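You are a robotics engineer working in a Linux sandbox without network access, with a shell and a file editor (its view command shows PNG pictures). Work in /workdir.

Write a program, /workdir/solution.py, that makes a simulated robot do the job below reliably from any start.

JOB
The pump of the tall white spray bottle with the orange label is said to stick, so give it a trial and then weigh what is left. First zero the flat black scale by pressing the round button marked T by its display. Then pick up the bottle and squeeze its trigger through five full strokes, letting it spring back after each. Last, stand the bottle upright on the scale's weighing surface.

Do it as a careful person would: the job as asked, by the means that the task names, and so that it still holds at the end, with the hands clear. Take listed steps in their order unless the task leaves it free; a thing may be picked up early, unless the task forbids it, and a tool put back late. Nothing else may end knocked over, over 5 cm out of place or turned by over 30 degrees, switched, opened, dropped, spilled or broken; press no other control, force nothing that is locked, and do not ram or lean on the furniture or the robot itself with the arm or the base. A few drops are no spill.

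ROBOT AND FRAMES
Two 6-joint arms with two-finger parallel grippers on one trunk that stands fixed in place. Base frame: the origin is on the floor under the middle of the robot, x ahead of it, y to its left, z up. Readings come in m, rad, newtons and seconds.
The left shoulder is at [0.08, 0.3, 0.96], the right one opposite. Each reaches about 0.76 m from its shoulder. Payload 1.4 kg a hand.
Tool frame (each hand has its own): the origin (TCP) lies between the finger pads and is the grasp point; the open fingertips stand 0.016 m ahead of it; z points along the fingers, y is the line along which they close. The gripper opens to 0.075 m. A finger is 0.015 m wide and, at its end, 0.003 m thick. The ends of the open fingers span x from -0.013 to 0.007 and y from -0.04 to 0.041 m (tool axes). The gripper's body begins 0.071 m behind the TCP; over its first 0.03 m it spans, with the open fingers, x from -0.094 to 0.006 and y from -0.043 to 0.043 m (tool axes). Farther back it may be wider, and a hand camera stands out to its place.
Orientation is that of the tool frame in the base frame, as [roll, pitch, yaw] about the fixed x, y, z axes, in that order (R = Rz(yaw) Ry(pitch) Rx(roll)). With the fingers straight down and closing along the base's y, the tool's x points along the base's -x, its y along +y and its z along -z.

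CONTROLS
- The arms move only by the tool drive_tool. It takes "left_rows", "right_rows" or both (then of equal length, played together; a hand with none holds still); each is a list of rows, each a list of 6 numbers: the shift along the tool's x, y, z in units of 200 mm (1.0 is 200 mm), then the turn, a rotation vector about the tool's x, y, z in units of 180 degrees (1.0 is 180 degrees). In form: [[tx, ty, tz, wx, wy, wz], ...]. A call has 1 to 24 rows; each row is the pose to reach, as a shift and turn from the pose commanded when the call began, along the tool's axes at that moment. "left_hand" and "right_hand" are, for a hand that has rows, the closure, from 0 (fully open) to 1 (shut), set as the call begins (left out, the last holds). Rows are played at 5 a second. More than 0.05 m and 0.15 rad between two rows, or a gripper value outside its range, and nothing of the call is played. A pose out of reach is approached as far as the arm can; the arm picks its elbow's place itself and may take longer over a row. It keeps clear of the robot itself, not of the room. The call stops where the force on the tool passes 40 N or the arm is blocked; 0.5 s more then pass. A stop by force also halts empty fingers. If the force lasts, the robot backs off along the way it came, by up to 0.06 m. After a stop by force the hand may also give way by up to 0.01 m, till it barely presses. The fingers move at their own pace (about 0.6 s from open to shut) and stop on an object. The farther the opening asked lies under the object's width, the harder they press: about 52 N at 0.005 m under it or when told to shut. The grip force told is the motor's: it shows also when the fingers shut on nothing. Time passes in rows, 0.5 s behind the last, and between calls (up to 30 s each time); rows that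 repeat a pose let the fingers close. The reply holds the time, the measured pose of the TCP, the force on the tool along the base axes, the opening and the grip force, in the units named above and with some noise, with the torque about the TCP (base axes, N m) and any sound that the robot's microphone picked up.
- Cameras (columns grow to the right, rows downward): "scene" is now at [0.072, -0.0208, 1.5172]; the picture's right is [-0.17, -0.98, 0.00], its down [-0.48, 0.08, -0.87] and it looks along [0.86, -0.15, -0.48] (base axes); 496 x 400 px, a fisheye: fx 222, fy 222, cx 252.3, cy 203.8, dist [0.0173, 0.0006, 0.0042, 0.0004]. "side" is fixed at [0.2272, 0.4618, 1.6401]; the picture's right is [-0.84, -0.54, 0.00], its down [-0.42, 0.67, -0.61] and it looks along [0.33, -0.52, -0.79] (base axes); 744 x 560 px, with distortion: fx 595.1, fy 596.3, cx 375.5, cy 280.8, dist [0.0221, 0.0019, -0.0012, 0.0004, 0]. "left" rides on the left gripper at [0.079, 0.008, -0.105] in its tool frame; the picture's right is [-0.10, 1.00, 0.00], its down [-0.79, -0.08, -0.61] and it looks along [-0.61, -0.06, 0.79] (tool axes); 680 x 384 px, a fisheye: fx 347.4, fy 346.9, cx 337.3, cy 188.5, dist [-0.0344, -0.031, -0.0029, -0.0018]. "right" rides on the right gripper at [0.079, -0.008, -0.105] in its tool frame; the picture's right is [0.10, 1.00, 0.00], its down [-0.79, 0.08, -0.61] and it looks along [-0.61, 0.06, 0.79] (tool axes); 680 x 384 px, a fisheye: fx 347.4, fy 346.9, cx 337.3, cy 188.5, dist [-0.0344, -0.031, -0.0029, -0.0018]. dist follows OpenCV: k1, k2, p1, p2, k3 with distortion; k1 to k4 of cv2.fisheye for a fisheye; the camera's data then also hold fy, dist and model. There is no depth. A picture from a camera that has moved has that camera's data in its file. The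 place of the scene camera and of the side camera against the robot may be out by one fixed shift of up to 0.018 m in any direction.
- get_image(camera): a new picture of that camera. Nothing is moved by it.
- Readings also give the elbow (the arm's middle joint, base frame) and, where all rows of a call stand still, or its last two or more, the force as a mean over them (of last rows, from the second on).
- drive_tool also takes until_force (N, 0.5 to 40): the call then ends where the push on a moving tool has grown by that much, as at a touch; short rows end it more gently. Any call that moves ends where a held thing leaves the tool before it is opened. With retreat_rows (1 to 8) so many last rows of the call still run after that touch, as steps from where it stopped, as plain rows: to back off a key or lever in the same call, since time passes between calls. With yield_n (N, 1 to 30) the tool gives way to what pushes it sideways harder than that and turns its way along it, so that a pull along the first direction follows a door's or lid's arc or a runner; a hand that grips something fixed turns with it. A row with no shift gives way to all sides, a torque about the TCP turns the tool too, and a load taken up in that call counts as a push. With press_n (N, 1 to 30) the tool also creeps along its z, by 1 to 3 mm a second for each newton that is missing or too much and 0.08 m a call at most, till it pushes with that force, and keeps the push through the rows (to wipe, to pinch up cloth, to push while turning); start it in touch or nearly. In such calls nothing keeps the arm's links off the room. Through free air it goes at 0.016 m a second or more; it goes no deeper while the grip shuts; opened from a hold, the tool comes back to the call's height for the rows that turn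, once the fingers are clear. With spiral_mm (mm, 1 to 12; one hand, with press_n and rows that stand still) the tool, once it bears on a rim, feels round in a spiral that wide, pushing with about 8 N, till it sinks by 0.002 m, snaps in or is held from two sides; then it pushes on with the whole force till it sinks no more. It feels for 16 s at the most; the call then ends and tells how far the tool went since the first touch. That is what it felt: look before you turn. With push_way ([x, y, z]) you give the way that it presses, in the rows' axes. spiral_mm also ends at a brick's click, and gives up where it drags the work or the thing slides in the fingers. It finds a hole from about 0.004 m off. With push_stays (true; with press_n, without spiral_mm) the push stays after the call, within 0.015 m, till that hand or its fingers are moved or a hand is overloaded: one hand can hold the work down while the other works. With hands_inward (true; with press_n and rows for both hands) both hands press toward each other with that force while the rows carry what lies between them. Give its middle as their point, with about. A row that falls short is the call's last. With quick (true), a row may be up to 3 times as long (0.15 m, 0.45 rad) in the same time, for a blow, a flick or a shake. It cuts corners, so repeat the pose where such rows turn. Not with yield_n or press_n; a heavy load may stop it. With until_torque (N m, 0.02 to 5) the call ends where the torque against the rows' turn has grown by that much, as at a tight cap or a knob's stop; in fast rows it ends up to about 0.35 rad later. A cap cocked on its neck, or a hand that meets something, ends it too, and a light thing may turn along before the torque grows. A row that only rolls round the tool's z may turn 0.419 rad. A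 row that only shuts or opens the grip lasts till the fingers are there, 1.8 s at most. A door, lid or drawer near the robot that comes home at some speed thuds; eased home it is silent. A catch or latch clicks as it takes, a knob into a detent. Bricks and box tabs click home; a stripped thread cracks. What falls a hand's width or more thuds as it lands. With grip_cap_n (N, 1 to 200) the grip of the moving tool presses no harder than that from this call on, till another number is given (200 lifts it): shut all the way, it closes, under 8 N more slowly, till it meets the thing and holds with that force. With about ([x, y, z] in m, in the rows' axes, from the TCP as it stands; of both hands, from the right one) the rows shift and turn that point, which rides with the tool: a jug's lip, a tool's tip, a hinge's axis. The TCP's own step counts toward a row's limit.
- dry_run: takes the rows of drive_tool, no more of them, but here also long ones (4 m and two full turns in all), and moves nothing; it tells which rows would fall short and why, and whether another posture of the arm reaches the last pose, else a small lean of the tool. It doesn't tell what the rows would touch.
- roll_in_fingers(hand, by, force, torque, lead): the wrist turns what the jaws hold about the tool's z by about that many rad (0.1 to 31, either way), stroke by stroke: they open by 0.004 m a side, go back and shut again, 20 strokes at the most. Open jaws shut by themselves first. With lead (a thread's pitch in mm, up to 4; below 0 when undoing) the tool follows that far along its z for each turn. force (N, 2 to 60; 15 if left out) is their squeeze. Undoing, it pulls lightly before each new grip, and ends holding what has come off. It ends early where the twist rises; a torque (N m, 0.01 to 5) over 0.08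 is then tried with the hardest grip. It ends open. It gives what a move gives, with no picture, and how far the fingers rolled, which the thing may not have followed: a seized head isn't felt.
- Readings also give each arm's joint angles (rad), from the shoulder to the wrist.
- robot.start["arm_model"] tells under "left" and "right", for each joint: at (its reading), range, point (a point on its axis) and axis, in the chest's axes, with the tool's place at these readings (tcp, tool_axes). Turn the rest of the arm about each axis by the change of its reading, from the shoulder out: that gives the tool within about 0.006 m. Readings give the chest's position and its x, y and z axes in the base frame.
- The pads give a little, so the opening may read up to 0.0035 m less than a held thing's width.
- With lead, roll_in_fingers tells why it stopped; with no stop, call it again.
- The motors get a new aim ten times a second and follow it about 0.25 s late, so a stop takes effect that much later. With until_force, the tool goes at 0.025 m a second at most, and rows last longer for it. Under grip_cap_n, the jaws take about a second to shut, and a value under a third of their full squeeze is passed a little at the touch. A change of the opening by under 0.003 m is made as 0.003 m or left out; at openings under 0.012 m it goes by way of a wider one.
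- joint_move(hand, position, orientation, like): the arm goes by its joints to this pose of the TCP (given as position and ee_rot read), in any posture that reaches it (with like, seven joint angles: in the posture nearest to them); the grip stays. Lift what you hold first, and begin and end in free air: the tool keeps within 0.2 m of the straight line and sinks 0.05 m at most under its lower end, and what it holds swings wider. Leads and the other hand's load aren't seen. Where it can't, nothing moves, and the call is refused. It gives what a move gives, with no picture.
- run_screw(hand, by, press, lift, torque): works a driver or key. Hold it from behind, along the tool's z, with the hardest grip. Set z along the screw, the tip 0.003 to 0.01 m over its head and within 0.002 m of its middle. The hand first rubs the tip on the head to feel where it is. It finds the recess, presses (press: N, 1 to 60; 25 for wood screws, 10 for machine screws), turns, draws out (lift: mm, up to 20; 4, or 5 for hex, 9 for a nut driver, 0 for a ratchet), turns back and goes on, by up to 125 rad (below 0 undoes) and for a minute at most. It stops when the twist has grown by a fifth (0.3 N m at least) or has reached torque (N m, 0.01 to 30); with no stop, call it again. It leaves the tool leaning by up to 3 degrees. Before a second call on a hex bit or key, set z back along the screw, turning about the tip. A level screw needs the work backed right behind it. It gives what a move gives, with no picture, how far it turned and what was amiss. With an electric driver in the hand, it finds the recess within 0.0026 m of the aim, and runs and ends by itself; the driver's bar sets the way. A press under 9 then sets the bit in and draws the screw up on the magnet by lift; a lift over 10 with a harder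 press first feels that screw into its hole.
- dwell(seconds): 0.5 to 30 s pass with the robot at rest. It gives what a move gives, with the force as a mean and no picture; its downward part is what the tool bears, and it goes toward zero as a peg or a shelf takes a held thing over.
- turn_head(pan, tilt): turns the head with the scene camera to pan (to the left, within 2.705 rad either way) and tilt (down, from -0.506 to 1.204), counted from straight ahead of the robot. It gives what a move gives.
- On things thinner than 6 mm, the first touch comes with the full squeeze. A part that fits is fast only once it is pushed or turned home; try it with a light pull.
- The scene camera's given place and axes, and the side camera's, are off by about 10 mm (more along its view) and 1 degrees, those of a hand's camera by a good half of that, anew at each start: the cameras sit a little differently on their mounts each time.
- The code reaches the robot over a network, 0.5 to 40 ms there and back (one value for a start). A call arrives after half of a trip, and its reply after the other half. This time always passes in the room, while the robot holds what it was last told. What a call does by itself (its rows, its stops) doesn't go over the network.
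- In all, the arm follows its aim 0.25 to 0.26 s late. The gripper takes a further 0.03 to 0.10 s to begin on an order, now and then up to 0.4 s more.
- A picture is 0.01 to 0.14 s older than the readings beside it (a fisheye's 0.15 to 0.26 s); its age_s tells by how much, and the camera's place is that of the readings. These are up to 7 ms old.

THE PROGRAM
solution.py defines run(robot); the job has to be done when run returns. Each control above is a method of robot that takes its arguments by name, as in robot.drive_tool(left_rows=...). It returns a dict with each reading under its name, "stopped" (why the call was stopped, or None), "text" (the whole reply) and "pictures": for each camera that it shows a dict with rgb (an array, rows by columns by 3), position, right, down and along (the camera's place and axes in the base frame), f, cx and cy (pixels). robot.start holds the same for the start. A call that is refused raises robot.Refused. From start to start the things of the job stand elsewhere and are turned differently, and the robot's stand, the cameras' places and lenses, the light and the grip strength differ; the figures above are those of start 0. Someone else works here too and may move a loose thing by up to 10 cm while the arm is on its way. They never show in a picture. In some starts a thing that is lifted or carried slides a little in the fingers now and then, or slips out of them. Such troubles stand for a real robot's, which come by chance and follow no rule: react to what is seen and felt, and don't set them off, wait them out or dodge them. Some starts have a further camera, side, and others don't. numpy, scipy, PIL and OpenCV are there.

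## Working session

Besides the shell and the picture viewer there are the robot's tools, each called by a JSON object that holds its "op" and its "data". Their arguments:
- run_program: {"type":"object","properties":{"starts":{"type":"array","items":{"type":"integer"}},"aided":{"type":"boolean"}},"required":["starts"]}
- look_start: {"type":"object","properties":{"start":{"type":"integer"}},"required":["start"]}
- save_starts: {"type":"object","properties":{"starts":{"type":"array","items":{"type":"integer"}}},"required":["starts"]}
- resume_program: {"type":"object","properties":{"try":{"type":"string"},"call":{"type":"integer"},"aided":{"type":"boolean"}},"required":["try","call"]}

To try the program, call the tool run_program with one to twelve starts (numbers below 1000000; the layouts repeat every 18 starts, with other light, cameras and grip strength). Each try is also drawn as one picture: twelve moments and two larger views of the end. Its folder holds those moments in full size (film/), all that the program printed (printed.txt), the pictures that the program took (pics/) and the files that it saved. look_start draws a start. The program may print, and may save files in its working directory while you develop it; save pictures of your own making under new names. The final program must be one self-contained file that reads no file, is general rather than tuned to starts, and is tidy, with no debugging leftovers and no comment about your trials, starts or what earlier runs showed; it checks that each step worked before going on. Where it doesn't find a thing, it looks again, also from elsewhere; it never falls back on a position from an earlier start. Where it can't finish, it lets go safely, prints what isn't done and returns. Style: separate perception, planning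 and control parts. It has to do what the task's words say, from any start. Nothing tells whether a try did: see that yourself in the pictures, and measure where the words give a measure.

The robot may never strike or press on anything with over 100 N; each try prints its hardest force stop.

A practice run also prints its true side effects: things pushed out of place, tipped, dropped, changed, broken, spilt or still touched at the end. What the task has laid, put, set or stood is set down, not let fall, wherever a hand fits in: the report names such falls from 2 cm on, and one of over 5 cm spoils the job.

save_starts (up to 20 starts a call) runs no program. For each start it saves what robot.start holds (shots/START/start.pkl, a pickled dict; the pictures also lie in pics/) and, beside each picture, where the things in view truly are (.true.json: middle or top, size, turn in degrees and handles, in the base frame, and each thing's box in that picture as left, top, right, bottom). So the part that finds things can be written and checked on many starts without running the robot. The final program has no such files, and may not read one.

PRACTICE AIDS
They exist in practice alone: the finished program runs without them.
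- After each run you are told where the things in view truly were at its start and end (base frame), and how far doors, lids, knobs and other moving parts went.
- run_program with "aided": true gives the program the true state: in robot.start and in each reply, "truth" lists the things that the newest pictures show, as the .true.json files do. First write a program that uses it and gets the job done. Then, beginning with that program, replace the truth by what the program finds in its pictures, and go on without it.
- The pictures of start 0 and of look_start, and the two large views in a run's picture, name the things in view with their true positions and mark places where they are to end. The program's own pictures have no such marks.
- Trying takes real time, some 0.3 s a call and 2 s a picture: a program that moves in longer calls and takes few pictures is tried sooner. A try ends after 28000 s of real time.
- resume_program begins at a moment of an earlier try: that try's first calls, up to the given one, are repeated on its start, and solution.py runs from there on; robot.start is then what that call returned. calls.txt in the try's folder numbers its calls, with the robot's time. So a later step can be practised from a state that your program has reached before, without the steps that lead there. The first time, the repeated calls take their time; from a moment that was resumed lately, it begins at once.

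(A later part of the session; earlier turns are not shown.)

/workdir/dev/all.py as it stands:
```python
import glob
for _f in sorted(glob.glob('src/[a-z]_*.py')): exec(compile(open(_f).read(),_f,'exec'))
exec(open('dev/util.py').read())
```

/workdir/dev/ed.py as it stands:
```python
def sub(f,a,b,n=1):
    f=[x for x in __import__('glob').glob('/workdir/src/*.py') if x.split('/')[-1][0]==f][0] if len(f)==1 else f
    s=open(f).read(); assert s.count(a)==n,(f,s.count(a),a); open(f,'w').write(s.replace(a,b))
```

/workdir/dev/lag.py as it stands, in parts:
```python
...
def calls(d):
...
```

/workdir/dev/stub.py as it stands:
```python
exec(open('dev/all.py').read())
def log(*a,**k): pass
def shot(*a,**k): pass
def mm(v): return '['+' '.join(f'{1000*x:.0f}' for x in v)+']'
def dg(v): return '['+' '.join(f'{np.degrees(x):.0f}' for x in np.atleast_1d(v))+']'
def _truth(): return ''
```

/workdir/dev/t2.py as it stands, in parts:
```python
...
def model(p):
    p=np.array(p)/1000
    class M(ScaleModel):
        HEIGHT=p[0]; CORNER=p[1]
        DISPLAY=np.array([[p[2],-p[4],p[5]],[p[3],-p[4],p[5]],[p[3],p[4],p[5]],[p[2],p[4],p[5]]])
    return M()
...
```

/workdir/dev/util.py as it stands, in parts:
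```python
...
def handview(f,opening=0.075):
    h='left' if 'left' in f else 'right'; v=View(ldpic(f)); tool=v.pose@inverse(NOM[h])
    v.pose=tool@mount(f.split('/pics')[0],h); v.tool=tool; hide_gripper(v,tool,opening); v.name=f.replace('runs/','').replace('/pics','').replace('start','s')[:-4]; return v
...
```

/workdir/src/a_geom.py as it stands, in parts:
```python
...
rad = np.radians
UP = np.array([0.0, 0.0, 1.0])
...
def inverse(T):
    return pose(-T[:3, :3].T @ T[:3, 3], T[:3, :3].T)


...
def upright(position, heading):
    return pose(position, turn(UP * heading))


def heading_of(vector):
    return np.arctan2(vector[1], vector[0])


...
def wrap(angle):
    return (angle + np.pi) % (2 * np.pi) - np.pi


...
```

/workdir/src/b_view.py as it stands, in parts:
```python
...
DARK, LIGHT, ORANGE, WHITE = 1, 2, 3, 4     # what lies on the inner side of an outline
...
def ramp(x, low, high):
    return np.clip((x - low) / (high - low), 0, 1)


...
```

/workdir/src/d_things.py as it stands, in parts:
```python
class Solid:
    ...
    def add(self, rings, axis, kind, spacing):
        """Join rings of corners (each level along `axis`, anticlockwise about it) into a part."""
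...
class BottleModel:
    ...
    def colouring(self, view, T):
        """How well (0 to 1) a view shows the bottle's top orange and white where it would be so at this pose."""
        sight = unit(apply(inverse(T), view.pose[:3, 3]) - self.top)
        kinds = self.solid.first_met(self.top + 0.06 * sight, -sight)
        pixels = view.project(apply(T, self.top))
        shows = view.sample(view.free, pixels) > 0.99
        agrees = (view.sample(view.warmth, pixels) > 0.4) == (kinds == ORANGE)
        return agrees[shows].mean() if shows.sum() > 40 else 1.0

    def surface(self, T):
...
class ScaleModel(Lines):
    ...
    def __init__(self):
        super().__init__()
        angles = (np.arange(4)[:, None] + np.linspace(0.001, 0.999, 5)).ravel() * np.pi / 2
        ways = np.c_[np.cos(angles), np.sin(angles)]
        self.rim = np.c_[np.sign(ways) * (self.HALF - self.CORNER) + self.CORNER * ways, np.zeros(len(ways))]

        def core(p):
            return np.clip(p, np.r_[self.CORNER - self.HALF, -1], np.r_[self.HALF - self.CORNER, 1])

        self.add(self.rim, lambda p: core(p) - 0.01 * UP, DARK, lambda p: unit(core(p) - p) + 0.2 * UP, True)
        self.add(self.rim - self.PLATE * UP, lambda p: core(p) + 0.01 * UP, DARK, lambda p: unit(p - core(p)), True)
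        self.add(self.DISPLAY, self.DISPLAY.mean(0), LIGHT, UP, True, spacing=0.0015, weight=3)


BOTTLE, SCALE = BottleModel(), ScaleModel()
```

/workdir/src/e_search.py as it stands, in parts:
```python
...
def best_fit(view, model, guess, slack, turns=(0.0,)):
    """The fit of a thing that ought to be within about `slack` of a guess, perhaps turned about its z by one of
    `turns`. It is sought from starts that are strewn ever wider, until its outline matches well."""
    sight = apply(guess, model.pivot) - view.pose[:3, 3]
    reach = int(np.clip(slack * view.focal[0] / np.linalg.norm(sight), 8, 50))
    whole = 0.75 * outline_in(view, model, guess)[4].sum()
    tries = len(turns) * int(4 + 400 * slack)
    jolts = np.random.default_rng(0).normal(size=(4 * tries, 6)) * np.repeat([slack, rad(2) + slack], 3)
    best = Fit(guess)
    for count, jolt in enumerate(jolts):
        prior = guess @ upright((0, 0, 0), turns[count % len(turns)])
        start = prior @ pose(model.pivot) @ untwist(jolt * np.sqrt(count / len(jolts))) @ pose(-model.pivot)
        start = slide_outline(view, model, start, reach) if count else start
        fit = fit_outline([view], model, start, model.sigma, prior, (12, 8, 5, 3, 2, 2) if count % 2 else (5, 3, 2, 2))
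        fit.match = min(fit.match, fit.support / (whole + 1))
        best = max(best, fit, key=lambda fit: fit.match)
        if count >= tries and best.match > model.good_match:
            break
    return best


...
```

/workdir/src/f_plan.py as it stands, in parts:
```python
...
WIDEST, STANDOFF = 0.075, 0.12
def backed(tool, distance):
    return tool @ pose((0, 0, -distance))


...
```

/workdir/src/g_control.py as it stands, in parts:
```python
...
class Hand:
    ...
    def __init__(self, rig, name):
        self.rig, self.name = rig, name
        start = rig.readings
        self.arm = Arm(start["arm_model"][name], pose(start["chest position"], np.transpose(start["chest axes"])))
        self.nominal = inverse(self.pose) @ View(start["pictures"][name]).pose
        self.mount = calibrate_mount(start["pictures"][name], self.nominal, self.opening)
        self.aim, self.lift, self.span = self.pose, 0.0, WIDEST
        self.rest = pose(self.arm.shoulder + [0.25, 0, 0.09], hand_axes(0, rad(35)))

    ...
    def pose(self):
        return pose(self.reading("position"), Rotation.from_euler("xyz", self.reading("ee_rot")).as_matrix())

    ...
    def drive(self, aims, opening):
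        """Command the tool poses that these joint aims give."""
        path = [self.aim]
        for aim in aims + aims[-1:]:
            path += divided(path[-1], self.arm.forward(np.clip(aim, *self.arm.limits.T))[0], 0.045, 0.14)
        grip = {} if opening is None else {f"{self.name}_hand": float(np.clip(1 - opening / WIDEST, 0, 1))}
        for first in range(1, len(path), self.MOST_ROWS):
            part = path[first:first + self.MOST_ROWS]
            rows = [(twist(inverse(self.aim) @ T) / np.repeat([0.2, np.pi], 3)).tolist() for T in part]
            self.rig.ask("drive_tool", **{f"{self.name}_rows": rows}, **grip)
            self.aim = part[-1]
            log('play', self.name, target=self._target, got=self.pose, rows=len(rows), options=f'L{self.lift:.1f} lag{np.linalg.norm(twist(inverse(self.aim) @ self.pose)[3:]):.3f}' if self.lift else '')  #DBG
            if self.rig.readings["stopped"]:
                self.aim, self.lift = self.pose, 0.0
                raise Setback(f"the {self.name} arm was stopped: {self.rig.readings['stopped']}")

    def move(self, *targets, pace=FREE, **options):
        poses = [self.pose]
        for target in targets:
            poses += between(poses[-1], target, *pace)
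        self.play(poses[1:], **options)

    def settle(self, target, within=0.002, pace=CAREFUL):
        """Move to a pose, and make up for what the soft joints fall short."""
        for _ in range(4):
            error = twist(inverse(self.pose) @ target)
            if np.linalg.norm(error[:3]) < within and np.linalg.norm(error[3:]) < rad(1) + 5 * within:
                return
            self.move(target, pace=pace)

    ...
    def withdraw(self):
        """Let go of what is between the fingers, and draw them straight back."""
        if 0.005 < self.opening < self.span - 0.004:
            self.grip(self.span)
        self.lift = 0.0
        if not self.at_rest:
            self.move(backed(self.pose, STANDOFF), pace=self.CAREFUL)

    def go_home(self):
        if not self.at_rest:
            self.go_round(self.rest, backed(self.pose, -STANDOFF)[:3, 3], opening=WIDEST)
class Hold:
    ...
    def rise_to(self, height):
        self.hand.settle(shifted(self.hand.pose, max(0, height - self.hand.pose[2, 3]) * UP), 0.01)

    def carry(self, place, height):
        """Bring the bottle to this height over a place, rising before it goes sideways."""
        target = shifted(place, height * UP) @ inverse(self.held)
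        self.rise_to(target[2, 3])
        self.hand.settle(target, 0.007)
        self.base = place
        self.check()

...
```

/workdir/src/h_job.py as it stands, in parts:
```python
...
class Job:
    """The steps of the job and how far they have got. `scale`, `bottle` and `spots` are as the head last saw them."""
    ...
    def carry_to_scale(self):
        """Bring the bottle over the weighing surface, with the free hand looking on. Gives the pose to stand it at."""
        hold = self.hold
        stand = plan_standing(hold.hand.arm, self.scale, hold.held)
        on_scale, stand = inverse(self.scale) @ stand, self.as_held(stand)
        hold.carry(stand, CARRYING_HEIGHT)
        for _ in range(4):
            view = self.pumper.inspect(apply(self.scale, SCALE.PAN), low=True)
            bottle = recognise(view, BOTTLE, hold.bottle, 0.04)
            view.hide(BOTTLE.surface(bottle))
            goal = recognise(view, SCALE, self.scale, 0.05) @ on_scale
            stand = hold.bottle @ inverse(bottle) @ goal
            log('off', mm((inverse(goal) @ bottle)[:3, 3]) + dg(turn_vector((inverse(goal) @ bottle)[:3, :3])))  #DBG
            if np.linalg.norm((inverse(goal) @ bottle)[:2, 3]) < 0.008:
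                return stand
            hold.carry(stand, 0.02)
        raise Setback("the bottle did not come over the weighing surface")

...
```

```bash
cd /workdir && python3 - <<'P'
exec(open('dev/ed.py').read())
sub('d','''        return agrees[shows].mean() if shows.sum() > 40 else 1.0
''','''        return ramp(agrees[shows].mean(), 0.45, 0.8) if shows.sum() > 40 else 1.0
''')
sub('d','''        self.add(self.DISPLAY, self.DISPLAY.mean(0), LIGHT, UP, True, spacing=0.0015, weight=3)
''','''        self.add(self.DISPLAY, self.DISPLAY.mean(0), LIGHT, UP, True, spacing=0.0015, weight=3)

    @staticmethod
    def colouring(view, T):
        """The scale is told by its outline alone."""
        return 1.0
''')
sub('e','''        fit.match = min(fit.match, fit.support / (whole + 1))
        best = max(best, fit, key=lambda fit: fit.match)
        if count >= tries and best.match > model.good_match:
            break
    return best
''','''        fit.match = min(fit.match, fit.support / (whole + 1)) * model.colouring(view, fit.pose)
        best = max(best, fit, key=lambda fit: fit.match)
        if count >= tries and best.match > model.good_match:
            return best
    return max(best, best_fit(view, model, best.pose, 0.01), key=lambda fit: fit.match) if slack > 0.02 else best
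''')
sub('e','''until its outline matches well."""''','''until its outline matches well, and failing that
    close around the best one."""''')
P
cat > dev/t23.py <<'P'
exec(open('dev/stub.py').read())
import re,time
res=[]
for d in sorted(glob.glob('runs/01[0-7]_*'))[int(sys.argv[1])::2]:
    if '013_' in d or '014_' in d: continue
    c=pickle.load(open(d+'/calls.pkl','rb'))
    files=sorted(f for f in glob.glob(d+'/pics/*.png') if not os.path.basename(f).startswith('000'))
    F=dict(zip([i for i,x in enumerate(c) if x[0]=='get_image'],files))
    L=[m for l in open(d+'/log.txt') if (m:=re.match(r'#(\d+) SEE (scenebottle|bottle) m=([\d.]+) s=\d+ \[(.*?)\] up\[(.*?)\] h\[(.*?)\]',l))]
    k=0
    for a,b in zip(L,L[1:]):
        if a[2]!='scenebottle' or b[2]!='bottle' or int(b[1]) not in F: continue
        k+=1
        if k>4 and float(b[3])>.3 or k>8: continue
        p=np.array(a[4].split(),float)/1000-[0,0,.2]; G=upright(p,rad(float(a[6]))); v=handview(F[int(b[1])])
        t=time.time(); f=best_fit(v,BOTTLE,G,.03,Job.ALL_ROUND); dh=np.degrees(wrap(heading_of(f.pose[:3,0])-rad(float(b[6]))))
        res.append((float(b[3]),f.match,time.time()-t))
        if f.match<.3 or abs(dh)>15: print(d[5:],b[1],b[3],f'-> {f.match:.2f} dh {dh:.0f} scene m{a[3]}',flush=True)
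res=np.array(res); print(len(res),res.mean(0),res.max(0))
P
(timeout 560 python3 dev/t23.py 0 > /tmp/a0 & timeout 560 python3 dev/t23.py 1 > /tmp/a1; wait); cat /tmp/a0 /tmp/a1
```

```text
52 [0.448 0.452 3.458] [ 0.57   0.566 11.328]
011_start109 187 0.21 -> 0.29 dh 5 scene m0.35
011_start109 190 0.09 -> 0.12 dh -1 scene m0.15
011_start109 195 0.21 -> 0.20 dh 10 scene m0.38
011_start109 198 0.09 -> 0.12 dh 3 scene m0.13
011_start111 209 0.16 -> 0.14 dh -1 scene m0.16
011_start111 211 0.09 -> 0.16 dh -139 scene m0.15
012_start113 154 0.11 -> 0.12 dh -0 scene m0.21
015_start313 136 0.27 -> 0.38 dh 176 scene m0.35
015_start313 146 0.27 -> 0.38 dh 175 scene m0.34
015_start316 58 0.12 -> 0.18 dh -2 scene m0.22
017_start313 71 0.25 -> 0.36 dh 176 scene m0.36
58 [0.378 0.399 5.327] [ 0.59   0.589 12.717]
```

```bash
cd /workdir && python3 - <<'P'
exec(open('dev/ed.py').read())
sub('g','''        self.rise_to(target[2, 3])
        self.hand.settle(target, 0.007)
''','''        self.rise_to(target[2, 3])
        self.hand.move(target, pace=self.hand.CAREFUL)
        self.hand.settle(target, 0.007)
''')
sub('h','''            if np.linalg.norm((inverse(goal) @ bottle)[:2, 3]) < 0.008:''','''            if np.linalg.norm((inverse(goal) @ bottle)[:2, 3]) < 0.012:''')
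sub('g','''        self.aim, self.lift, self.span = self.pose, 0.0, WIDEST
''','''        self.aim, self.aim_known, self.lift, self.span = self.pose, True, 0.0, WIDEST
''')
sub('g','''                self.aim, self.lift = self.pose, 0.0
''','''                self.aim, self.aim_known, self.lift = self.pose, False, 0.0
''')
sub('g','''        self.lift = 0.0
        if not self.at_rest:
            self.move(backed(self.pose, STANDOFF), pace=self.CAREFUL)
''','''        self.lift = 0.0
        if not self.at_rest:
            self.move(backed(self.pose, STANDOFF), pace=self.CAREFUL)
        if not self.aim_known:      # a stop has reset the command; an arm that is free stands where that is
            self.aim, self.aim_known = self.pose, True
''')
P
grep -E "SEE|SETB" runs/015_start316/log.txt | grep -A4 -E "^#5[5-6] SEE scenesc" | cut -c1-100;  grep -E "SEE|SETB" runs/012_start113/log.txt | grep -A4 -E "^#15[0-3] SEE scenesc" | cut -c1-130; sed -n '/^#177/,/^#190/p' runs/017_start315/log.txt | cut -c1-110 | head -20; grep -E " L[0-9]|L-|held|off |on pan" runs/017_start313/log.txt | tail -22 | sed -E 's/Fz=[-0-9]* //' | cut -c1-100
```

```text
#56 SEE scenescale m=0.82 s=239 [586 8 879] up[-0 -0] h[-0]
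#56 SEE scenebottle m=0.22 s=44 [593 -539 1059] up[-0 -0] h[98]
#58 SEE bottle m=0.12 s=89 [542 -560 995] up[-1 1] h[-28]
#58 SEE scenebottle m=0.20 s=57 [646 -120 1059] up[0 -0] h[-21]
#60 SEE bottle m=0.48 s=490 [638 -120 1080] up[-3 0] h[-18]
#152 SEE scenescale m=0.82 s=238 [518 106 877] up[0 -0] h[0]
#152 SEE scenebottle m=0.21 s=40 [572 -480 1056] up[0 0] h[-29] TRUE [560 -59] y-7 t0 f0
#154 SEE bottle m=0.11 s=68 [552 -548 1069] up[-1 -2] h[-75] TRUE [560 -59] y-7 t0 f0
#154 SEE scenebottle m=0.19 s=56 [546 -52 1058] up[0 -0] h[-9] TRUE [560 -59] y-7 t0 f0
#156 SEE bottle m=0.51 s=415 [561 -62 1043] up[3 -1] h[-8] TRUE [560 -59] y-7 t0 f0
#177 l p=[673 152 1165] e=[1 -1 2][-0 0 0] Fz=-6 o=23.7 L3.7 lag0.186 
#178 l p=[672 156 1153] e=[1 2 -2][-2 0 0] Fz=6 o=23.7 L-2.0 lag0.198 
#179 l p=[674 154 1129] e=[2 -2 -24][-0 4 -0] Fz=1 o=74.7 L-2.0 lag0.142 
#180 l p=[564 174 1073] e=[5 -2 -29][1 3 -0] Fz=-1 o=74.7  
#181 l p=[312 294 1018] e=[-18 -5 -31][-2 -0 -2] Fz=-4 o=74.7  
#182 r p=[330 -299 1052] e=[-0 1 2][0 -0 0] Fz=1 o=74.7  
#184 SEE scenescale m=0.68 s=174 [570 95 878] up[-0 -0] h[-1]
#184 SEE scenebottle m=0.39 s=116 [700 145 1062] up[0 0] h[-16]
#185 l p=[483 195 1102] e=[-3 3 17][1 -2 0] Fz=-3 o=74.7  
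#186 SEE bottle m=0.40 s=317 [687 144 1109] up[-1 2] h[-10]
#187 l p=[443 203 1084] e=[-4 1 -1][0 0 -1] Fz=-3 o=74.7  
#188 SEE bottle m=0.42 s=273 [693 148 1106] up[-3 2] h[-11]
#188 SEE scale m=0.71 s=521 [600 89 903] up[-4 1] h[2]
#188 on pan [0 -5 2][1 -13] 
#189 l p=[332 300 1043] e=[2 -0 -7][-1 2 -0] Fz=4 o=74.7  
#160 held [-2 1 251][0 -0 -0] 
#161 l p=[620 -112 1104] e=[1 -1 2][-0 0 -1] o=23.9 L4.0 lag0.140 
#162 l p=[620 -112 1105] e=[1 -1 3][0 -0 -0] o=23.9 L5.5 lag0.195 
#163 l p=[619 -112 1105] e=[0 -1 3][-0 -1 -0] o=23.9 L7.0 lag0.236 
#164 l p=[619 -110 1117] e=[0 2 15][-2 -2 -0] o=23.9 L8.5 lag0.261 
#165 l p=[619 -111 1126] e=[-0 -1 -1][0 0 -0] o=23.9 L8.5 lag0.267 
#166 held [-2 1 252][1 -1 -0] 
#167 l p=[612 -100 1139] e=[0 1 5][-1 -0 0] o=23.8 L7.5 lag0.267 
#168 held [-2 -0 258][1 -2 1] 
#169 l p=[612 -100 1174] e=[-1 0 -6][0 1 -0] o=23.8 L7.5 lag0.281 
#170 held [-2 -0 259][1 -3 0] 
#212 l p=[691 54 1169] e=[-2 1 10][-0 -1 0] o=23.8 L7.5 lag0.282 
#213 l p=[693 53 1158] e=[-0 -0 -1][-0 -0 -0] o=23.8 L7.5 lag0.280 
#214 held [-2 0 257][0 -0 -0] 
#216 off [10 5 34][4 -3 -3] 
#217 l p=[700 61 1147] e=[0 -1 4][0 -1 0] o=23.8 L7.5 lag0.272 
#218 held [-2 -0 258][-0 -1 0] 
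#220 off [3 0 24][0 -1 -0] 
#221 l p=[700 63 1130] e=[0 1 -1][0 0 -0] o=23.8 L7.5 lag0.278 
#222 l p=[700 62 1122] e=[-0 -0 -1][1 0 -0] o=23.8 L-2.0 lag0.081 
#223 l p=[701 61 1101] e=[1 -1 -21][1 3 -0] o=74.9 L-2.0 lag0.030 
#232 on pan [-4 8 3][1 -19] 
```

```bash
cd /workdir && cat dev/build.sh && wc -l src/*.py && cat src/a_geom.py src/b_view.py
```

```text
#!/bin/bash
# build.sh [final | extra-file]
cd /workdir
python3 - "$@" <<'P'
import sys,glob
a=sys.argv[1:]
parts=[open(f).read().strip('\n') for f in sorted(glob.glob('src/[a-z]_*.py'))]
s='\n\n\n'.join(parts)+'\n'
if a and a[0]=='final': s=''.join(l for l in s.splitlines(True) if '#DBG' not in l)
else: s+='\n'+''.join(open(f).read() for f in a)+'\n'+open('dev/dbg.py').read()
compile(s,'solution.py','exec'); open('solution.py','w').write(s)
P
   89 src/a_geom.py
  190 src/b_view.py
   39 src/c_models.py
  162 src/d_things.py
  195 src/e_search.py
  241 src/f_plan.py
  278 src/g_control.py
  254 src/h_job.py
 1448 total
"""Zero the scale, pump the spray bottle's trigger five times, and stand the bottle on the scale.

Perception fits outline models of the bottle and the scale to the pictures: the head's camera finds them, and a
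hand's camera places them against that hand. Planning picks arms, grasps and places by the arms' reach. Control
moves the soft arms and holds the bottle. The job looks at the bench before each step, and takes a step again if its
check fails. Poses are 4 x 4 matrices; units are m, rad and N.
"""
from itertools import product

import cv2
import numpy as np
from scipy.spatial.transform import Rotation

rad = np.radians
UP = np.array([0.0, 0.0, 1.0])


class Setback(Exception):
    """A step did not work out; it may be tried again."""


# ======================================================================== geometry

def pose(position=(0, 0, 0), axes=np.eye(3)):
    T = np.eye(4)
    T[:3, :3], T[:3, 3] = axes, position
    return T


def inverse(T):
    return pose(-T[:3, :3].T @ T[:3, 3], T[:3, :3].T)


def apply(T, points):
    return np.asarray(points, float) @ T[:3, :3].T + T[:3, 3]


def turn(vector):
    return Rotation.from_rotvec(vector).as_matrix()


def turn_vector(axes):
    return Rotation.from_matrix(axes).as_rotvec()


def twist(T):
    """A pose as six numbers: shift, then rotation vector."""
    return np.r_[T[:3, 3], turn_vector(T[:3, :3])]


def untwist(d):
    return pose(d[:3], turn(d[3:]))


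def shifted(T, shift):
    return pose(T[:3, 3] + shift, T[:3, :3])


def upright(position, heading):
    return pose(position, turn(UP * heading))


def heading_of(vector):
    return np.arctan2(vector[1], vector[0])


def levelled(T):
    return upright(T[:3, 3], heading_of(T[:3, 0]))


def tilt_of(T):
    return np.arccos(np.clip(T[2, 2], -1, 1))


def wrap(angle):
    return (angle + np.pi) % (2 * np.pi) - np.pi


def unit(v):
    return v / (np.linalg.norm(v, axis=-1, keepdims=True) + 1e-12)


def hand_axes(heading, pitch):
    """Tool axes with the fingers along a heading, pitched down, and closing level."""
    z = np.array([np.cos(heading) * np.cos(pitch), np.sin(heading) * np.cos(pitch), -np.sin(pitch)])
    y = np.array([-np.sin(heading), np.cos(heading), 0.0])
    return np.c_[np.cross(y, z), y, z]


# ======================================================================== perception: pictures and outlines

DARK, LIGHT, ORANGE, WHITE = 1, 2, 3, 4     # what lies on the inner side of an outline


class View:
    """A picture with its lens model; `pose` is the camera's place in the frame that is worked in."""

    def __init__(self, picture):
        self.focal = np.array([picture["f"], picture.get("fy", picture["f"])])
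        self.centre = np.array([picture["cx"], picture["cy"]])
        self.dist = np.asarray(picture["dist"], float)
        axes = np.c_[picture["right"], picture["down"], picture["along"]]
        self.pose = pose(picture["position"], Rotation.from_matrix(axes).as_matrix())
        self.rgb = cv2.GaussianBlur(picture["rgb"].astype(np.float32), (0, 0), 0.7)
        rows, columns = np.indices(self.rgb.shape[:2])
        self.free = (np.hypot(columns - self.centre[0], rows - self.centre[1])
                     < 0.485 * self.rgb.shape[1]).astype(np.float32)
        logs = np.log(self.rgb + 12)
        self.light = logs.mean(2)
        warmth = logs[..., 0] - (logs[..., 1] + logs[..., 2]) / 2
        bright = self.light > np.percentile(self.light[self.free > 0], 50)
        self.warmth = warmth - np.percentile(warmth[bright], 20)

    def project(self, points):
        """Pixels of points, through the fisheye lens."""
        local = (np.asarray(points, float) - self.pose[:3, 3]) @ self.pose[:3, :3]
        radius = np.hypot(local[..., 0], local[..., 1]) + 1e-12
        angle = np.arctan2(radius, local[..., 2])
        a2, k = np.minimum(angle, 1.3) ** 2, self.dist
        bent = angle * (1 + a2 * (k[0] + a2 * (k[1] + a2 * (k[2] + a2 * k[3]))))
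        return local[..., :2] * (bent / radius)[..., None] * self.focal + self.centre

    def rays(self, pixels):
        flat = (np.asarray(pixels, float) - self.centre) / self.focal
        bent = np.linalg.norm(flat, axis=-1) + 1e-12
        angle, k = bent, self.dist
        for _ in range(10):
            a2 = angle ** 2
            angle = bent / (1 + a2 * (k[0] + a2 * (k[1] + a2 * (k[2] + a2 * k[3]))))
        local = np.concatenate([flat * (np.sin(angle) / bent)[..., None], np.cos(angle)[..., None]], -1)
        return local @ self.pose[:3, :3].T

    def hide(self, points, margin=4):
        """Leave out the part of the picture that the hull of these points covers."""
        hull = cv2.convexHull(np.round(self.project(points)).astype(np.int32))
        cv2.fillConvexPoly(self.free, hull, 0)
        cv2.polylines(self.free, [hull], True, 0, 2 * margin)

    @staticmethod
    def sample(image, pixels):
        grid = np.asarray(pixels, np.float32).reshape(len(pixels), -1, 2)
        values = cv2.remap(image, grid, None, cv2.INTER_LINEAR, borderValue=0)
        return values.reshape(pixels.shape[:-1] + image.shape[2:])

    def edge_strength(self, pixels, normals, kinds, reach):
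        """For steps of one pixel along each outward normal: how well an edge of that kind fits (0 to 1),
        and the plain contrast, whose peak gives the edge's exact place."""
        line = pixels[:, None] + np.arange(-reach - 2, reach + 3)[None, :, None] * normals[:, None]
        rgb, light, warmth, free = (self.sample(m, line) for m in (self.rgb, self.light, self.warmth, self.free))
        contrast = np.linalg.norm(rgb[:, 3:-1] - rgb[:, 1:-3], axis=2)
        relative = contrast / (rgb[:, 2:-2].sum(2) / 1.7 + 30)
        brighter, inner, outer = light[:, 4:] - light[:, :-4], warmth[:, :-4], warmth[:, 4:]
        kinds = kinds[:, None]
        gate = np.select(
            [kinds == DARK, kinds == LIGHT, kinds == ORANGE],
            [ramp(brighter, 0.0, 0.25), ramp(-brighter, 0.0, 0.25),
             ramp(inner - outer, 0.0, 0.2) * ramp(inner, 0.25, 0.6)],
            ramp(-inner, -0.45, -0.25) * ramp(outer - inner, -0.2, -0.05))
        strength = gate * relative / (relative + 0.1) * (free[:, 2:-2] > 0.99)
        return strength, contrast


def ramp(x, low, high):
    return np.clip((x - low) / (high - low), 0, 1)


class Fit:
    """A thing's pose, how well its outline matches (0 to 1), and the matched length in pixels."""

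    def __init__(self, T, match=0.0, support=0.0):
        self.pose, self.match, self.support = T, match, support


def outline_in(view, model, T):
    """The part of a model's outline that shows: model points, pixels, picture normals, kinds, lengths."""
    points, normals, kinds, lengths = model.outline(apply(inverse(T), view.pose[:3, 3]))
    placed = apply(T, points)
    pixels = view.project(placed)
    across = unit(view.project(placed + 1e-4 * normals @ T[:3, :3].T) - pixels)
    lengths = lengths * view.focal[0] / np.linalg.norm(placed - view.pose[:3, 3], axis=1)
    shows = view.sample(view.free, pixels) > 0.99 if len(points) else np.zeros(0, bool)
    return points[shows], pixels[shows], across[shows], kinds[shows], lengths[shows]


def nearest_edges(view, pixels, across, kinds, reach):
    """Offset in pixels and strength of the best edge near each outline point."""
    strength, contrast = view.edge_strength(pixels, across, kinds, reach + 1)
    offsets = np.arange(-reach, reach + 1)
    before, here, after = contrast[:, :-2], contrast[:, 1:-1], contrast[:, 2:]
    peaks = strength[:, 1:-1] * ((here >= before) & (here > after))
    pick = np.arange(len(pixels)), np.argmax(peaks * np.exp(-(offsets / (reach + 1.0)) ** 2), axis=1)
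    bend = np.minimum(before[pick] - 2 * here[pick] + after[pick], -1e-6)
    return offsets[pick[1]] + np.clip((before[pick] - after[pick]) / (2 * bend), -0.5, 0.5), peaks[pick]


def fit_outline(views, model, start, sigma, prior=None, reaches=(8, 5, 3, 2, 2)):
    """Move a model from `start` onto the edges of some views. `sigma` (shift, turn; in the model's axes,
    about its pivot) says how far it is likely to be from `prior`."""
    pivot = pose(model.pivot)
    prior = (start if prior is None else prior) @ pivot
    stiffness = np.diag(1 / np.asarray(sigma, float) ** 2)
    nudges = [untwist(1e-5 * d) for d in np.eye(6)]
    T = start @ pivot
    for reach in reaches:
        parts = []
        for view in views:
            points, pixels, across, kinds, lengths = outline_in(view, model, T @ inverse(pivot))
            if len(points):
                slopes = [np.sum((view.project(apply(T @ n, points - model.pivot)) - pixels) * across, 1) / 1e-5
                          for n in nudges]
                parts.append(np.c_[np.transpose(slopes), kinds, lengths,
                                   np.transpose(nearest_edges(view, pixels, across, kinds, reach))])
        if sum(map(len, parts)) < 12:
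            return Fit(start)
        data = np.vstack(parts)
        J, (kinds, lengths, offsets, strength) = data[:, :6], data[:, 6:].T
        off_prior, step = twist(inverse(prior) @ T), np.zeros(6)
        for width in (0.8 * reach, 0.5 * reach, 0.35 * reach, 0.35 * reach):
            weights = 0.15 * lengths * strength / (1 + ((offsets - J @ step) / width) ** 2) ** 2
            weights /= max(1.0, reach / 3) ** 2
            H = J.T @ (J * weights[:, None]) + stiffness
            step = np.linalg.solve(H, J.T @ (weights * offsets) - stiffness @ off_prior)
        T = T @ untwist(step)
    matched = lengths * strength * np.exp(-((offsets - J @ step) / 1.3) ** 2)
    support = min(matched.sum(), 12 * matched[kinds != WHITE].sum())     # white edges alone could be anything
    return Fit(T @ inverse(pivot), support / lengths.sum(), support)


def slide_outline(view, model, T, reach):
    """Shift a model across the view, by up to `reach` pixels, to where its outline matches best."""
    points, pixels, across, kinds, lengths = outline_in(view, model, T)
    if len(points) < 12:
        return T
    span = int(1.42 * reach) + 2
    strength = view.edge_strength(pixels, across, kinds, span)[0]
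    shifts = np.mgrid[-reach:reach + 1:2, -reach:reach + 1:2].reshape(2, -1).T
    index = np.round(across @ shifts.T).astype(int) + span
    best = shifts[np.argmax(lengths @ np.take_along_axis(strength, index, 1))]
    middle = apply(T, np.average(points, 0, lengths))
    eye = view.pose[:3, 3]
    return shifted(T, eye + view.rays(view.project(middle) + best) * np.linalg.norm(middle - eye) - middle)


def polyline(corners, spacing, closed=False):
    """Evenly spread points along a line of corners, with their tangents and the length each stands for."""
    corners = np.asarray(corners, float)
    points, tangents, lengths = [], [], []
    for a, b in zip(corners if closed else corners[:-1], np.roll(corners, -1, 0)):
        length = np.linalg.norm(b - a)
        n = max(1, round(length / spacing))
        points += [a + (b - a) * (i + 0.5) / n for i in range(n)]
        tangents += [(b - a) / length] * n
        lengths += [length / n] * n
    return np.array(points), np.array(tangents), np.array(lengths)


class Lines:
    """Edges that are fixed on a thing, each with a way outward and the face it lies on."""

    def __init__(self):
        self.rows = np.zeros((0, 14))

    def add(self, corners, inside, kind, face=(0, 0, 0), closed=False, spacing=0.003, weight=1.0):
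        points, tangents, lengths = polyline(corners, spacing, closed)
        face = face(points) if callable(face) else np.broadcast_to(face, points.shape)
        outward = points - (inside(points) if callable(inside) else inside)
        rows = np.c_[points, tangents, outward, face, np.full(len(points), kind), weight * lengths]
        self.rows = np.vstack([self.rows, rows])

    def outline(self, eye):
        sight = unit(eye - self.rows[:, :3])
        face = self.rows[:, 9:12]
        shows = (np.sum(sight * face, 1) > 0.1) | ~face.any(1)
        rows, normals = self.rows[shows], np.cross(self.rows[:, 3:6], sight)[shows]
        size = np.linalg.norm(normals, axis=1)
        normals = unit(normals) * np.sign(np.sum(normals * rows[:, 6:9], 1))[:, None]
        return rows[:, :3], normals, rows[:, 12].astype(int), rows[:, 13] * size
```

```bash
cd /workdir && cat src/g_control.py
```

```text
# ======================================================================== control

class Rig:
    """The robot with its newest readings, and the number of clicks heard so far."""

    def __init__(self, robot):
        self.robot, self.readings, self.clicks = robot, robot.start, 0
        self.left, self.right = self.hands = Hand(self, "left"), Hand(self, "right")

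    def ask(self, control, **arguments):
        reply = getattr(self.robot, control)(**arguments)
        self.clicks += str(reply.get("heard")).count("click")
        if control != "get_image":
            self.readings = reply
        return reply

    def picture(self, camera):
        return self.ask("get_image", camera=camera)["pictures"][camera]

    def look(self, point):
        """A view from the head toward a point, with the robot's arms left out."""
        way = unit(point - self.robot.start["pictures"]["scene"]["position"])
        self.ask("turn_head", pan=float(heading_of(way)), tilt=float(np.arcsin(-way[2])))
        view = View(self.picture("scene"))
        for hand in self.hands:
            hand.hide_from(view)
        return view


class Hand:
    """One arm with its gripper and camera. Poses are those that this arm's readings give."""
    FREE, CAREFUL = (0.04, 0.13), (0.02, 0.08)     # longest step of a row: m, rad
    MOST_ROWS, LOADED_ROWS = 24, 15

    def __init__(self, rig, name):
        self.rig, self.name = rig, name
        start = rig.readings
        self.arm = Arm(start["arm_model"][name], pose(start["chest position"], np.transpose(start["chest axes"])))
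        self.nominal = inverse(self.pose) @ View(start["pictures"][name]).pose
        self.mount = calibrate_mount(start["pictures"][name], self.nominal, self.opening)
        self.aim, self.aim_known, self.lift, self.span = self.pose, True, 0.0, WIDEST
        self.rest = pose(self.arm.shoulder + [0.25, 0, 0.09], hand_axes(0, rad(35)))

    def reading(self, key):
        return self.rig.readings[f"{self.name}_{key}"]

    @property
    def pose(self):
        return pose(self.reading("position"), Rotation.from_euler("xyz", self.reading("ee_rot")).as_matrix())

    @property
    def angles(self):
        return self.arm.solve(self.pose, np.array(self.reading("joint angles"))[self.arm.used])[0]

    @property
    def trim(self):
        """How far the joints' aims lead them, beyond what the force of lifting explains."""
        angles = self.angles
        return self.arm.solve(self.aim, angles)[0] - angles - self.arm.effort(angles, self.lift)

    @property
    def opening(self):
        return self.reading("opening")

    @property
    def at_rest(self):
        return np.linalg.norm(self.pose[:3, 3] - self.rest[:3, 3]) < 0.03

    def calibrate(self):
        fit = calibrate_mount(self.rig.picture(self.name), self.nominal, self.opening)
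        self.mount = max(self.mount, fit, key=lambda mount: mount.match)

    def look(self):
        """A view from this hand, with its own fingers left out."""
        view = View(self.rig.picture(self.name))
        tool = view.pose @ inverse(self.nominal)
        view.pose = tool @ self.mount.pose
        hide_gripper(view, tool, self.opening)
        return view

    def hide_from(self, view):
        joints = self.arm.forward(self.angles)[2]
        ball = unit(np.mgrid[-1:2, -1:2, -1:2].reshape(3, -1).T)
        for middle, radius in zip(apply(self.pose, HAND_BALLS[:, :3]), HAND_BALLS[:, 3]):
            view.hide(middle + (radius + 0.005) * ball, 1)
        for a, b in zip(joints[1:3], joints[2:4]):
            view.hide(np.vstack([a + 0.055 * ball, b + 0.055 * ball]), 1)

    def play(self, poses, lift=None, opening=None, trim=None):
        """Drive the tool through poses while the force with which it lifts changes to `lift`. The joints' aims lead
        by what that force takes, and by `trim`: by default, whatever else they lead by now."""
        lifts = np.linspace(self.lift, self.lift if lift is None else lift, len(poses) + 1)[1:]
        trim = self.trim if trim is None else trim
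        angles, aims = self.angles, []
        for target, force in zip(poses, lifts):
            angles, miss = self.arm.solve(target, angles)
            if miss > 0.03:
                raise Setback(f"a pose is out of the {self.name} arm's reach")
            aims.append(angles + trim + self.arm.effort(angles, force))
        self.lift, self.span = lifts[-1], opening or self.span
        self._target = poses[-1]  #DBG
        if self.lift > 0:
            for first in range(0, len(aims), self.LOADED_ROWS):
                self.drive(self.arm.from_above(aims[first:first + self.LOADED_ROWS]), opening)
        else:
            self.drive(aims, opening)

    def drive(self, aims, opening):
        """Command the tool poses that these joint aims give."""
        path = [self.aim]
        for aim in aims + aims[-1:]:
            path += divided(path[-1], self.arm.forward(np.clip(aim, *self.arm.limits.T))[0], 0.045, 0.14)
        grip = {} if opening is None else {f"{self.name}_hand": float(np.clip(1 - opening / WIDEST, 0, 1))}
        for first in range(1, len(path), self.MOST_ROWS):
            part = path[first:first + self.MOST_ROWS]
            rows = [(twist(inverse(self.aim) @ T) / np.repeat([0.2, np.pi], 3)).tolist() for T in part]
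            self.rig.ask("drive_tool", **{f"{self.name}_rows": rows}, **grip)
            self.aim = part[-1]
            log('play', self.name, target=self._target, got=self.pose, rows=len(rows), options=f'L{self.lift:.1f} lag{np.linalg.norm(twist(inverse(self.aim) @ self.pose)[3:]):.3f}' if self.lift else '')  #DBG
            if self.rig.readings["stopped"]:
                self.aim, self.aim_known, self.lift = self.pose, False, 0.0
                raise Setback(f"the {self.name} arm was stopped: {self.rig.readings['stopped']}")

    def move(self, *targets, pace=FREE, **options):
        poses = [self.pose]
        for target in targets:
            poses += between(poses[-1], target, *pace)
        self.play(poses[1:], **options)

    def settle(self, target, within=0.002, pace=CAREFUL):
        """Move to a pose, and make up for what the soft joints fall short."""
        for _ in range(4):
            error = twist(inverse(self.pose) @ target)
            if np.linalg.norm(error[:3]) < within and np.linalg.norm(error[3:]) < rad(1) + 5 * within:
                return
            self.move(target, pace=pace)

    def grip(self, opening):
        self.play([self.pose] * 2, opening=opening)

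    def weigh(self):
        """Book what the joints give way by as the force of lifting."""
        per_newton = self.arm.effort(self.angles, 1.0)
        self.lift += self.trim @ per_newton / (per_newton @ per_newton)

    def go_round(self, target, centre, **options):
        """Move to a pose without coming nearer to what stands at `centre`."""
        self.move(*around(self.pose, target, centre), **options)

    def inspect(self, point, low=False):
        """A view of a point of the bench from close by."""
        self.move(viewing_pose(self.arm, point, low), opening=WIDEST)
        return self.look()

    def close_in(self, grasp, expected):
        """Bring the open fingers round the bottle, looking on the way. Gives the bottle's pose as last seen."""
        bottle = recognise(self.inspect(expected[:3, 3]), BOTTLE, expected, 0.04)
        self.go_round(backed(bottle @ grasp.tool, STANDOFF), bottle[:3, 3], opening=grasp.opening)
        bottle = recognise(self.look(), BOTTLE, bottle, 0.03)
        for distance, within in ((0.06, 0.008), (0.025, 0.005), (0, 0.0035)):
            for _ in range(4):
                self.arm.note_error(expected @ grasp.tool, bottle @ grasp.tool)
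                self.settle(backed(bottle @ grasp.tool, distance), within / 2)
                bottle = recognise(self.look(), BOTTLE, bottle, 2 * within)
                if np.linalg.norm((backed(bottle @ grasp.tool, distance) - self.pose)[:3, 3]) < within:
                    break
            else:
                raise Setback("the fingers did not come round the bottle")
        log('tcp in bottle', mm((inverse(bottle) @ self.pose)[:3, 3]) + dg(turn_vector((inverse(bottle @ grasp.tool) @ self.pose)[:3, :3])))  #DBG
        return bottle

    def withdraw(self):
        """Let go of what is between the fingers, and draw them straight back."""
        if 0.005 < self.opening < self.span - 0.004:
            self.grip(self.span)
        self.lift = 0.0
        if not self.at_rest:
            self.move(backed(self.pose, STANDOFF), pace=self.CAREFUL)
        if not self.aim_known:      # a stop has reset the command; an arm that is free stands where that is
            self.aim, self.aim_known = self.pose, True

    def go_home(self):
        if not self.at_rest:
            self.go_round(self.rest, backed(self.pose, -STANDOFF)[:3, 3], opening=WIDEST)


class Hold:
    """A hand's hold on the bottle. Poses of the bottle are those that this hand's readings give."""
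    MOST_SLIDE = 0.01

    def __init__(self, hand, grasp, bottle):
        self.hand, self.grasp, self.home, self.unloaded = hand, grasp, bottle, hand.trim
        self.held = inverse(hand.pose) @ bottle @ upright((0, 0, 0), grasp.skew * grasp.flat)
        self.base = None    # while the bottle is lifted: the nearest place where it can be stood

    @property
    def bottle(self):
        return self.hand.pose @ self.held

    @property
    def grips(self):
        return abs(self.hand.opening - self.grasp.width) < 0.008

    def feel(self):
        if not self.grips:
            raise Setback("the bottle is not in the fingers")

    def check(self):
        """Make sure that the bottle is in the fingers, and see how it sits there."""
        self.feel()
        self.held = inverse(self.hand.pose) @ recognise(self.hand.look(), BOTTLE, self.bottle, 0.012)
        log('held', mm(inverse(self.held)[:3, 3]) + dg(turn_vector((inverse(self.held @ self.grasp.tool))[:3, :3])) + _truth())  #DBG
        if inverse(self.held)[2, 3] - self.grasp.point[2] > self.MOST_SLIDE:
            raise Setback("the bottle has slid in the fingers")

    def take(self):
        self.hand.grip(0)
        self.check()

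    def spin(self, place):
        """Turn the bottle while it stands."""
        self.hand.move(place @ inverse(self.held), pace=self.hand.CAREFUL, trim=self.unloaded)
        self.feel()

    def lift(self):
        """Pull upward harder until the bottle comes off its base, and raise it a little."""
        hand, start, self.base = self.hand, self.hand.pose, self.home
        for force in np.arange(4, 16, 1.5):
            hand.play([start] * 3, lift=force, trim=self.unloaded)
            if hand.pose[2, 3] > start[2, 3] + 0.014:
                break
        self.rise_to(start[2, 3] + 0.025)
        hand.weigh()
        self.check()

    def rise_to(self, height):
        self.hand.settle(shifted(self.hand.pose, max(0, height - self.hand.pose[2, 3]) * UP), 0.01)

    def carry(self, place, height):
        """Bring the bottle to this height over a place, rising before it goes sideways."""
        target = shifted(place, height * UP) @ inverse(self.held)
        self.rise_to(target[2, 3])
        self.hand.move(target, pace=self.hand.CAREFUL)
        self.hand.settle(target, 0.007)
        self.base = place
        self.check()

    def put_down(self, place):
        """Lower the bottle until its base bears it."""
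        tool = place @ inverse(self.held)
        self.hand.settle(shifted(tool, 0.008 * UP), 0.006)
        self.hand.play([tool] * 6, lift=-2, trim=self.unloaded)
        self.base = None

    def put_back(self):
        """Stand a lifted bottle on the nearest safe place, whichever way it points now."""
        if self.base is not None and self.grips:
            place = moved_like(self.base, self.base, pose(self.base[:3, 3], self.bottle[:3, :3]))
            if np.linalg.norm((self.bottle - place)[:2, 3]) > 0.03:
                self.hand.settle(shifted(place, (CARRYING_HEIGHT + SCALE.HEIGHT) * UP) @ inverse(self.held), 0.01)
            self.put_down(place)

    def release(self):
        """Open the fingers; at the collar, centre them on it before they open fully beside the trigger."""
        hand, grasp = self.hand, self.grasp
        if self.grips and hand.lift > 0:
            hand.play([hand.pose] * 10, lift=-2)
        if self.grips and not grasp.flat:
            bottle = self.bottle
            hand.grip(grasp.width + 0.012)
            for _ in range(3):
                bottle = recognise(hand.look(), BOTTLE, bottle, 0.012)
                centred = pose(apply(bottle, grasp.point), hand.pose[:3, :3])
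                log('freeing', mm((inverse(bottle) @ hand.pose)[:3, 3]) + dg(turn_vector((inverse(bottle @ grasp.tool) @ hand.pose)[:3, :3])) + _truth())  #DBG
                if np.linalg.norm((centred - hand.pose)[:3, 3]) < 0.005:
                    break
                hand.settle(centred, 0.003)
        hand.grip(grasp.opening)
```

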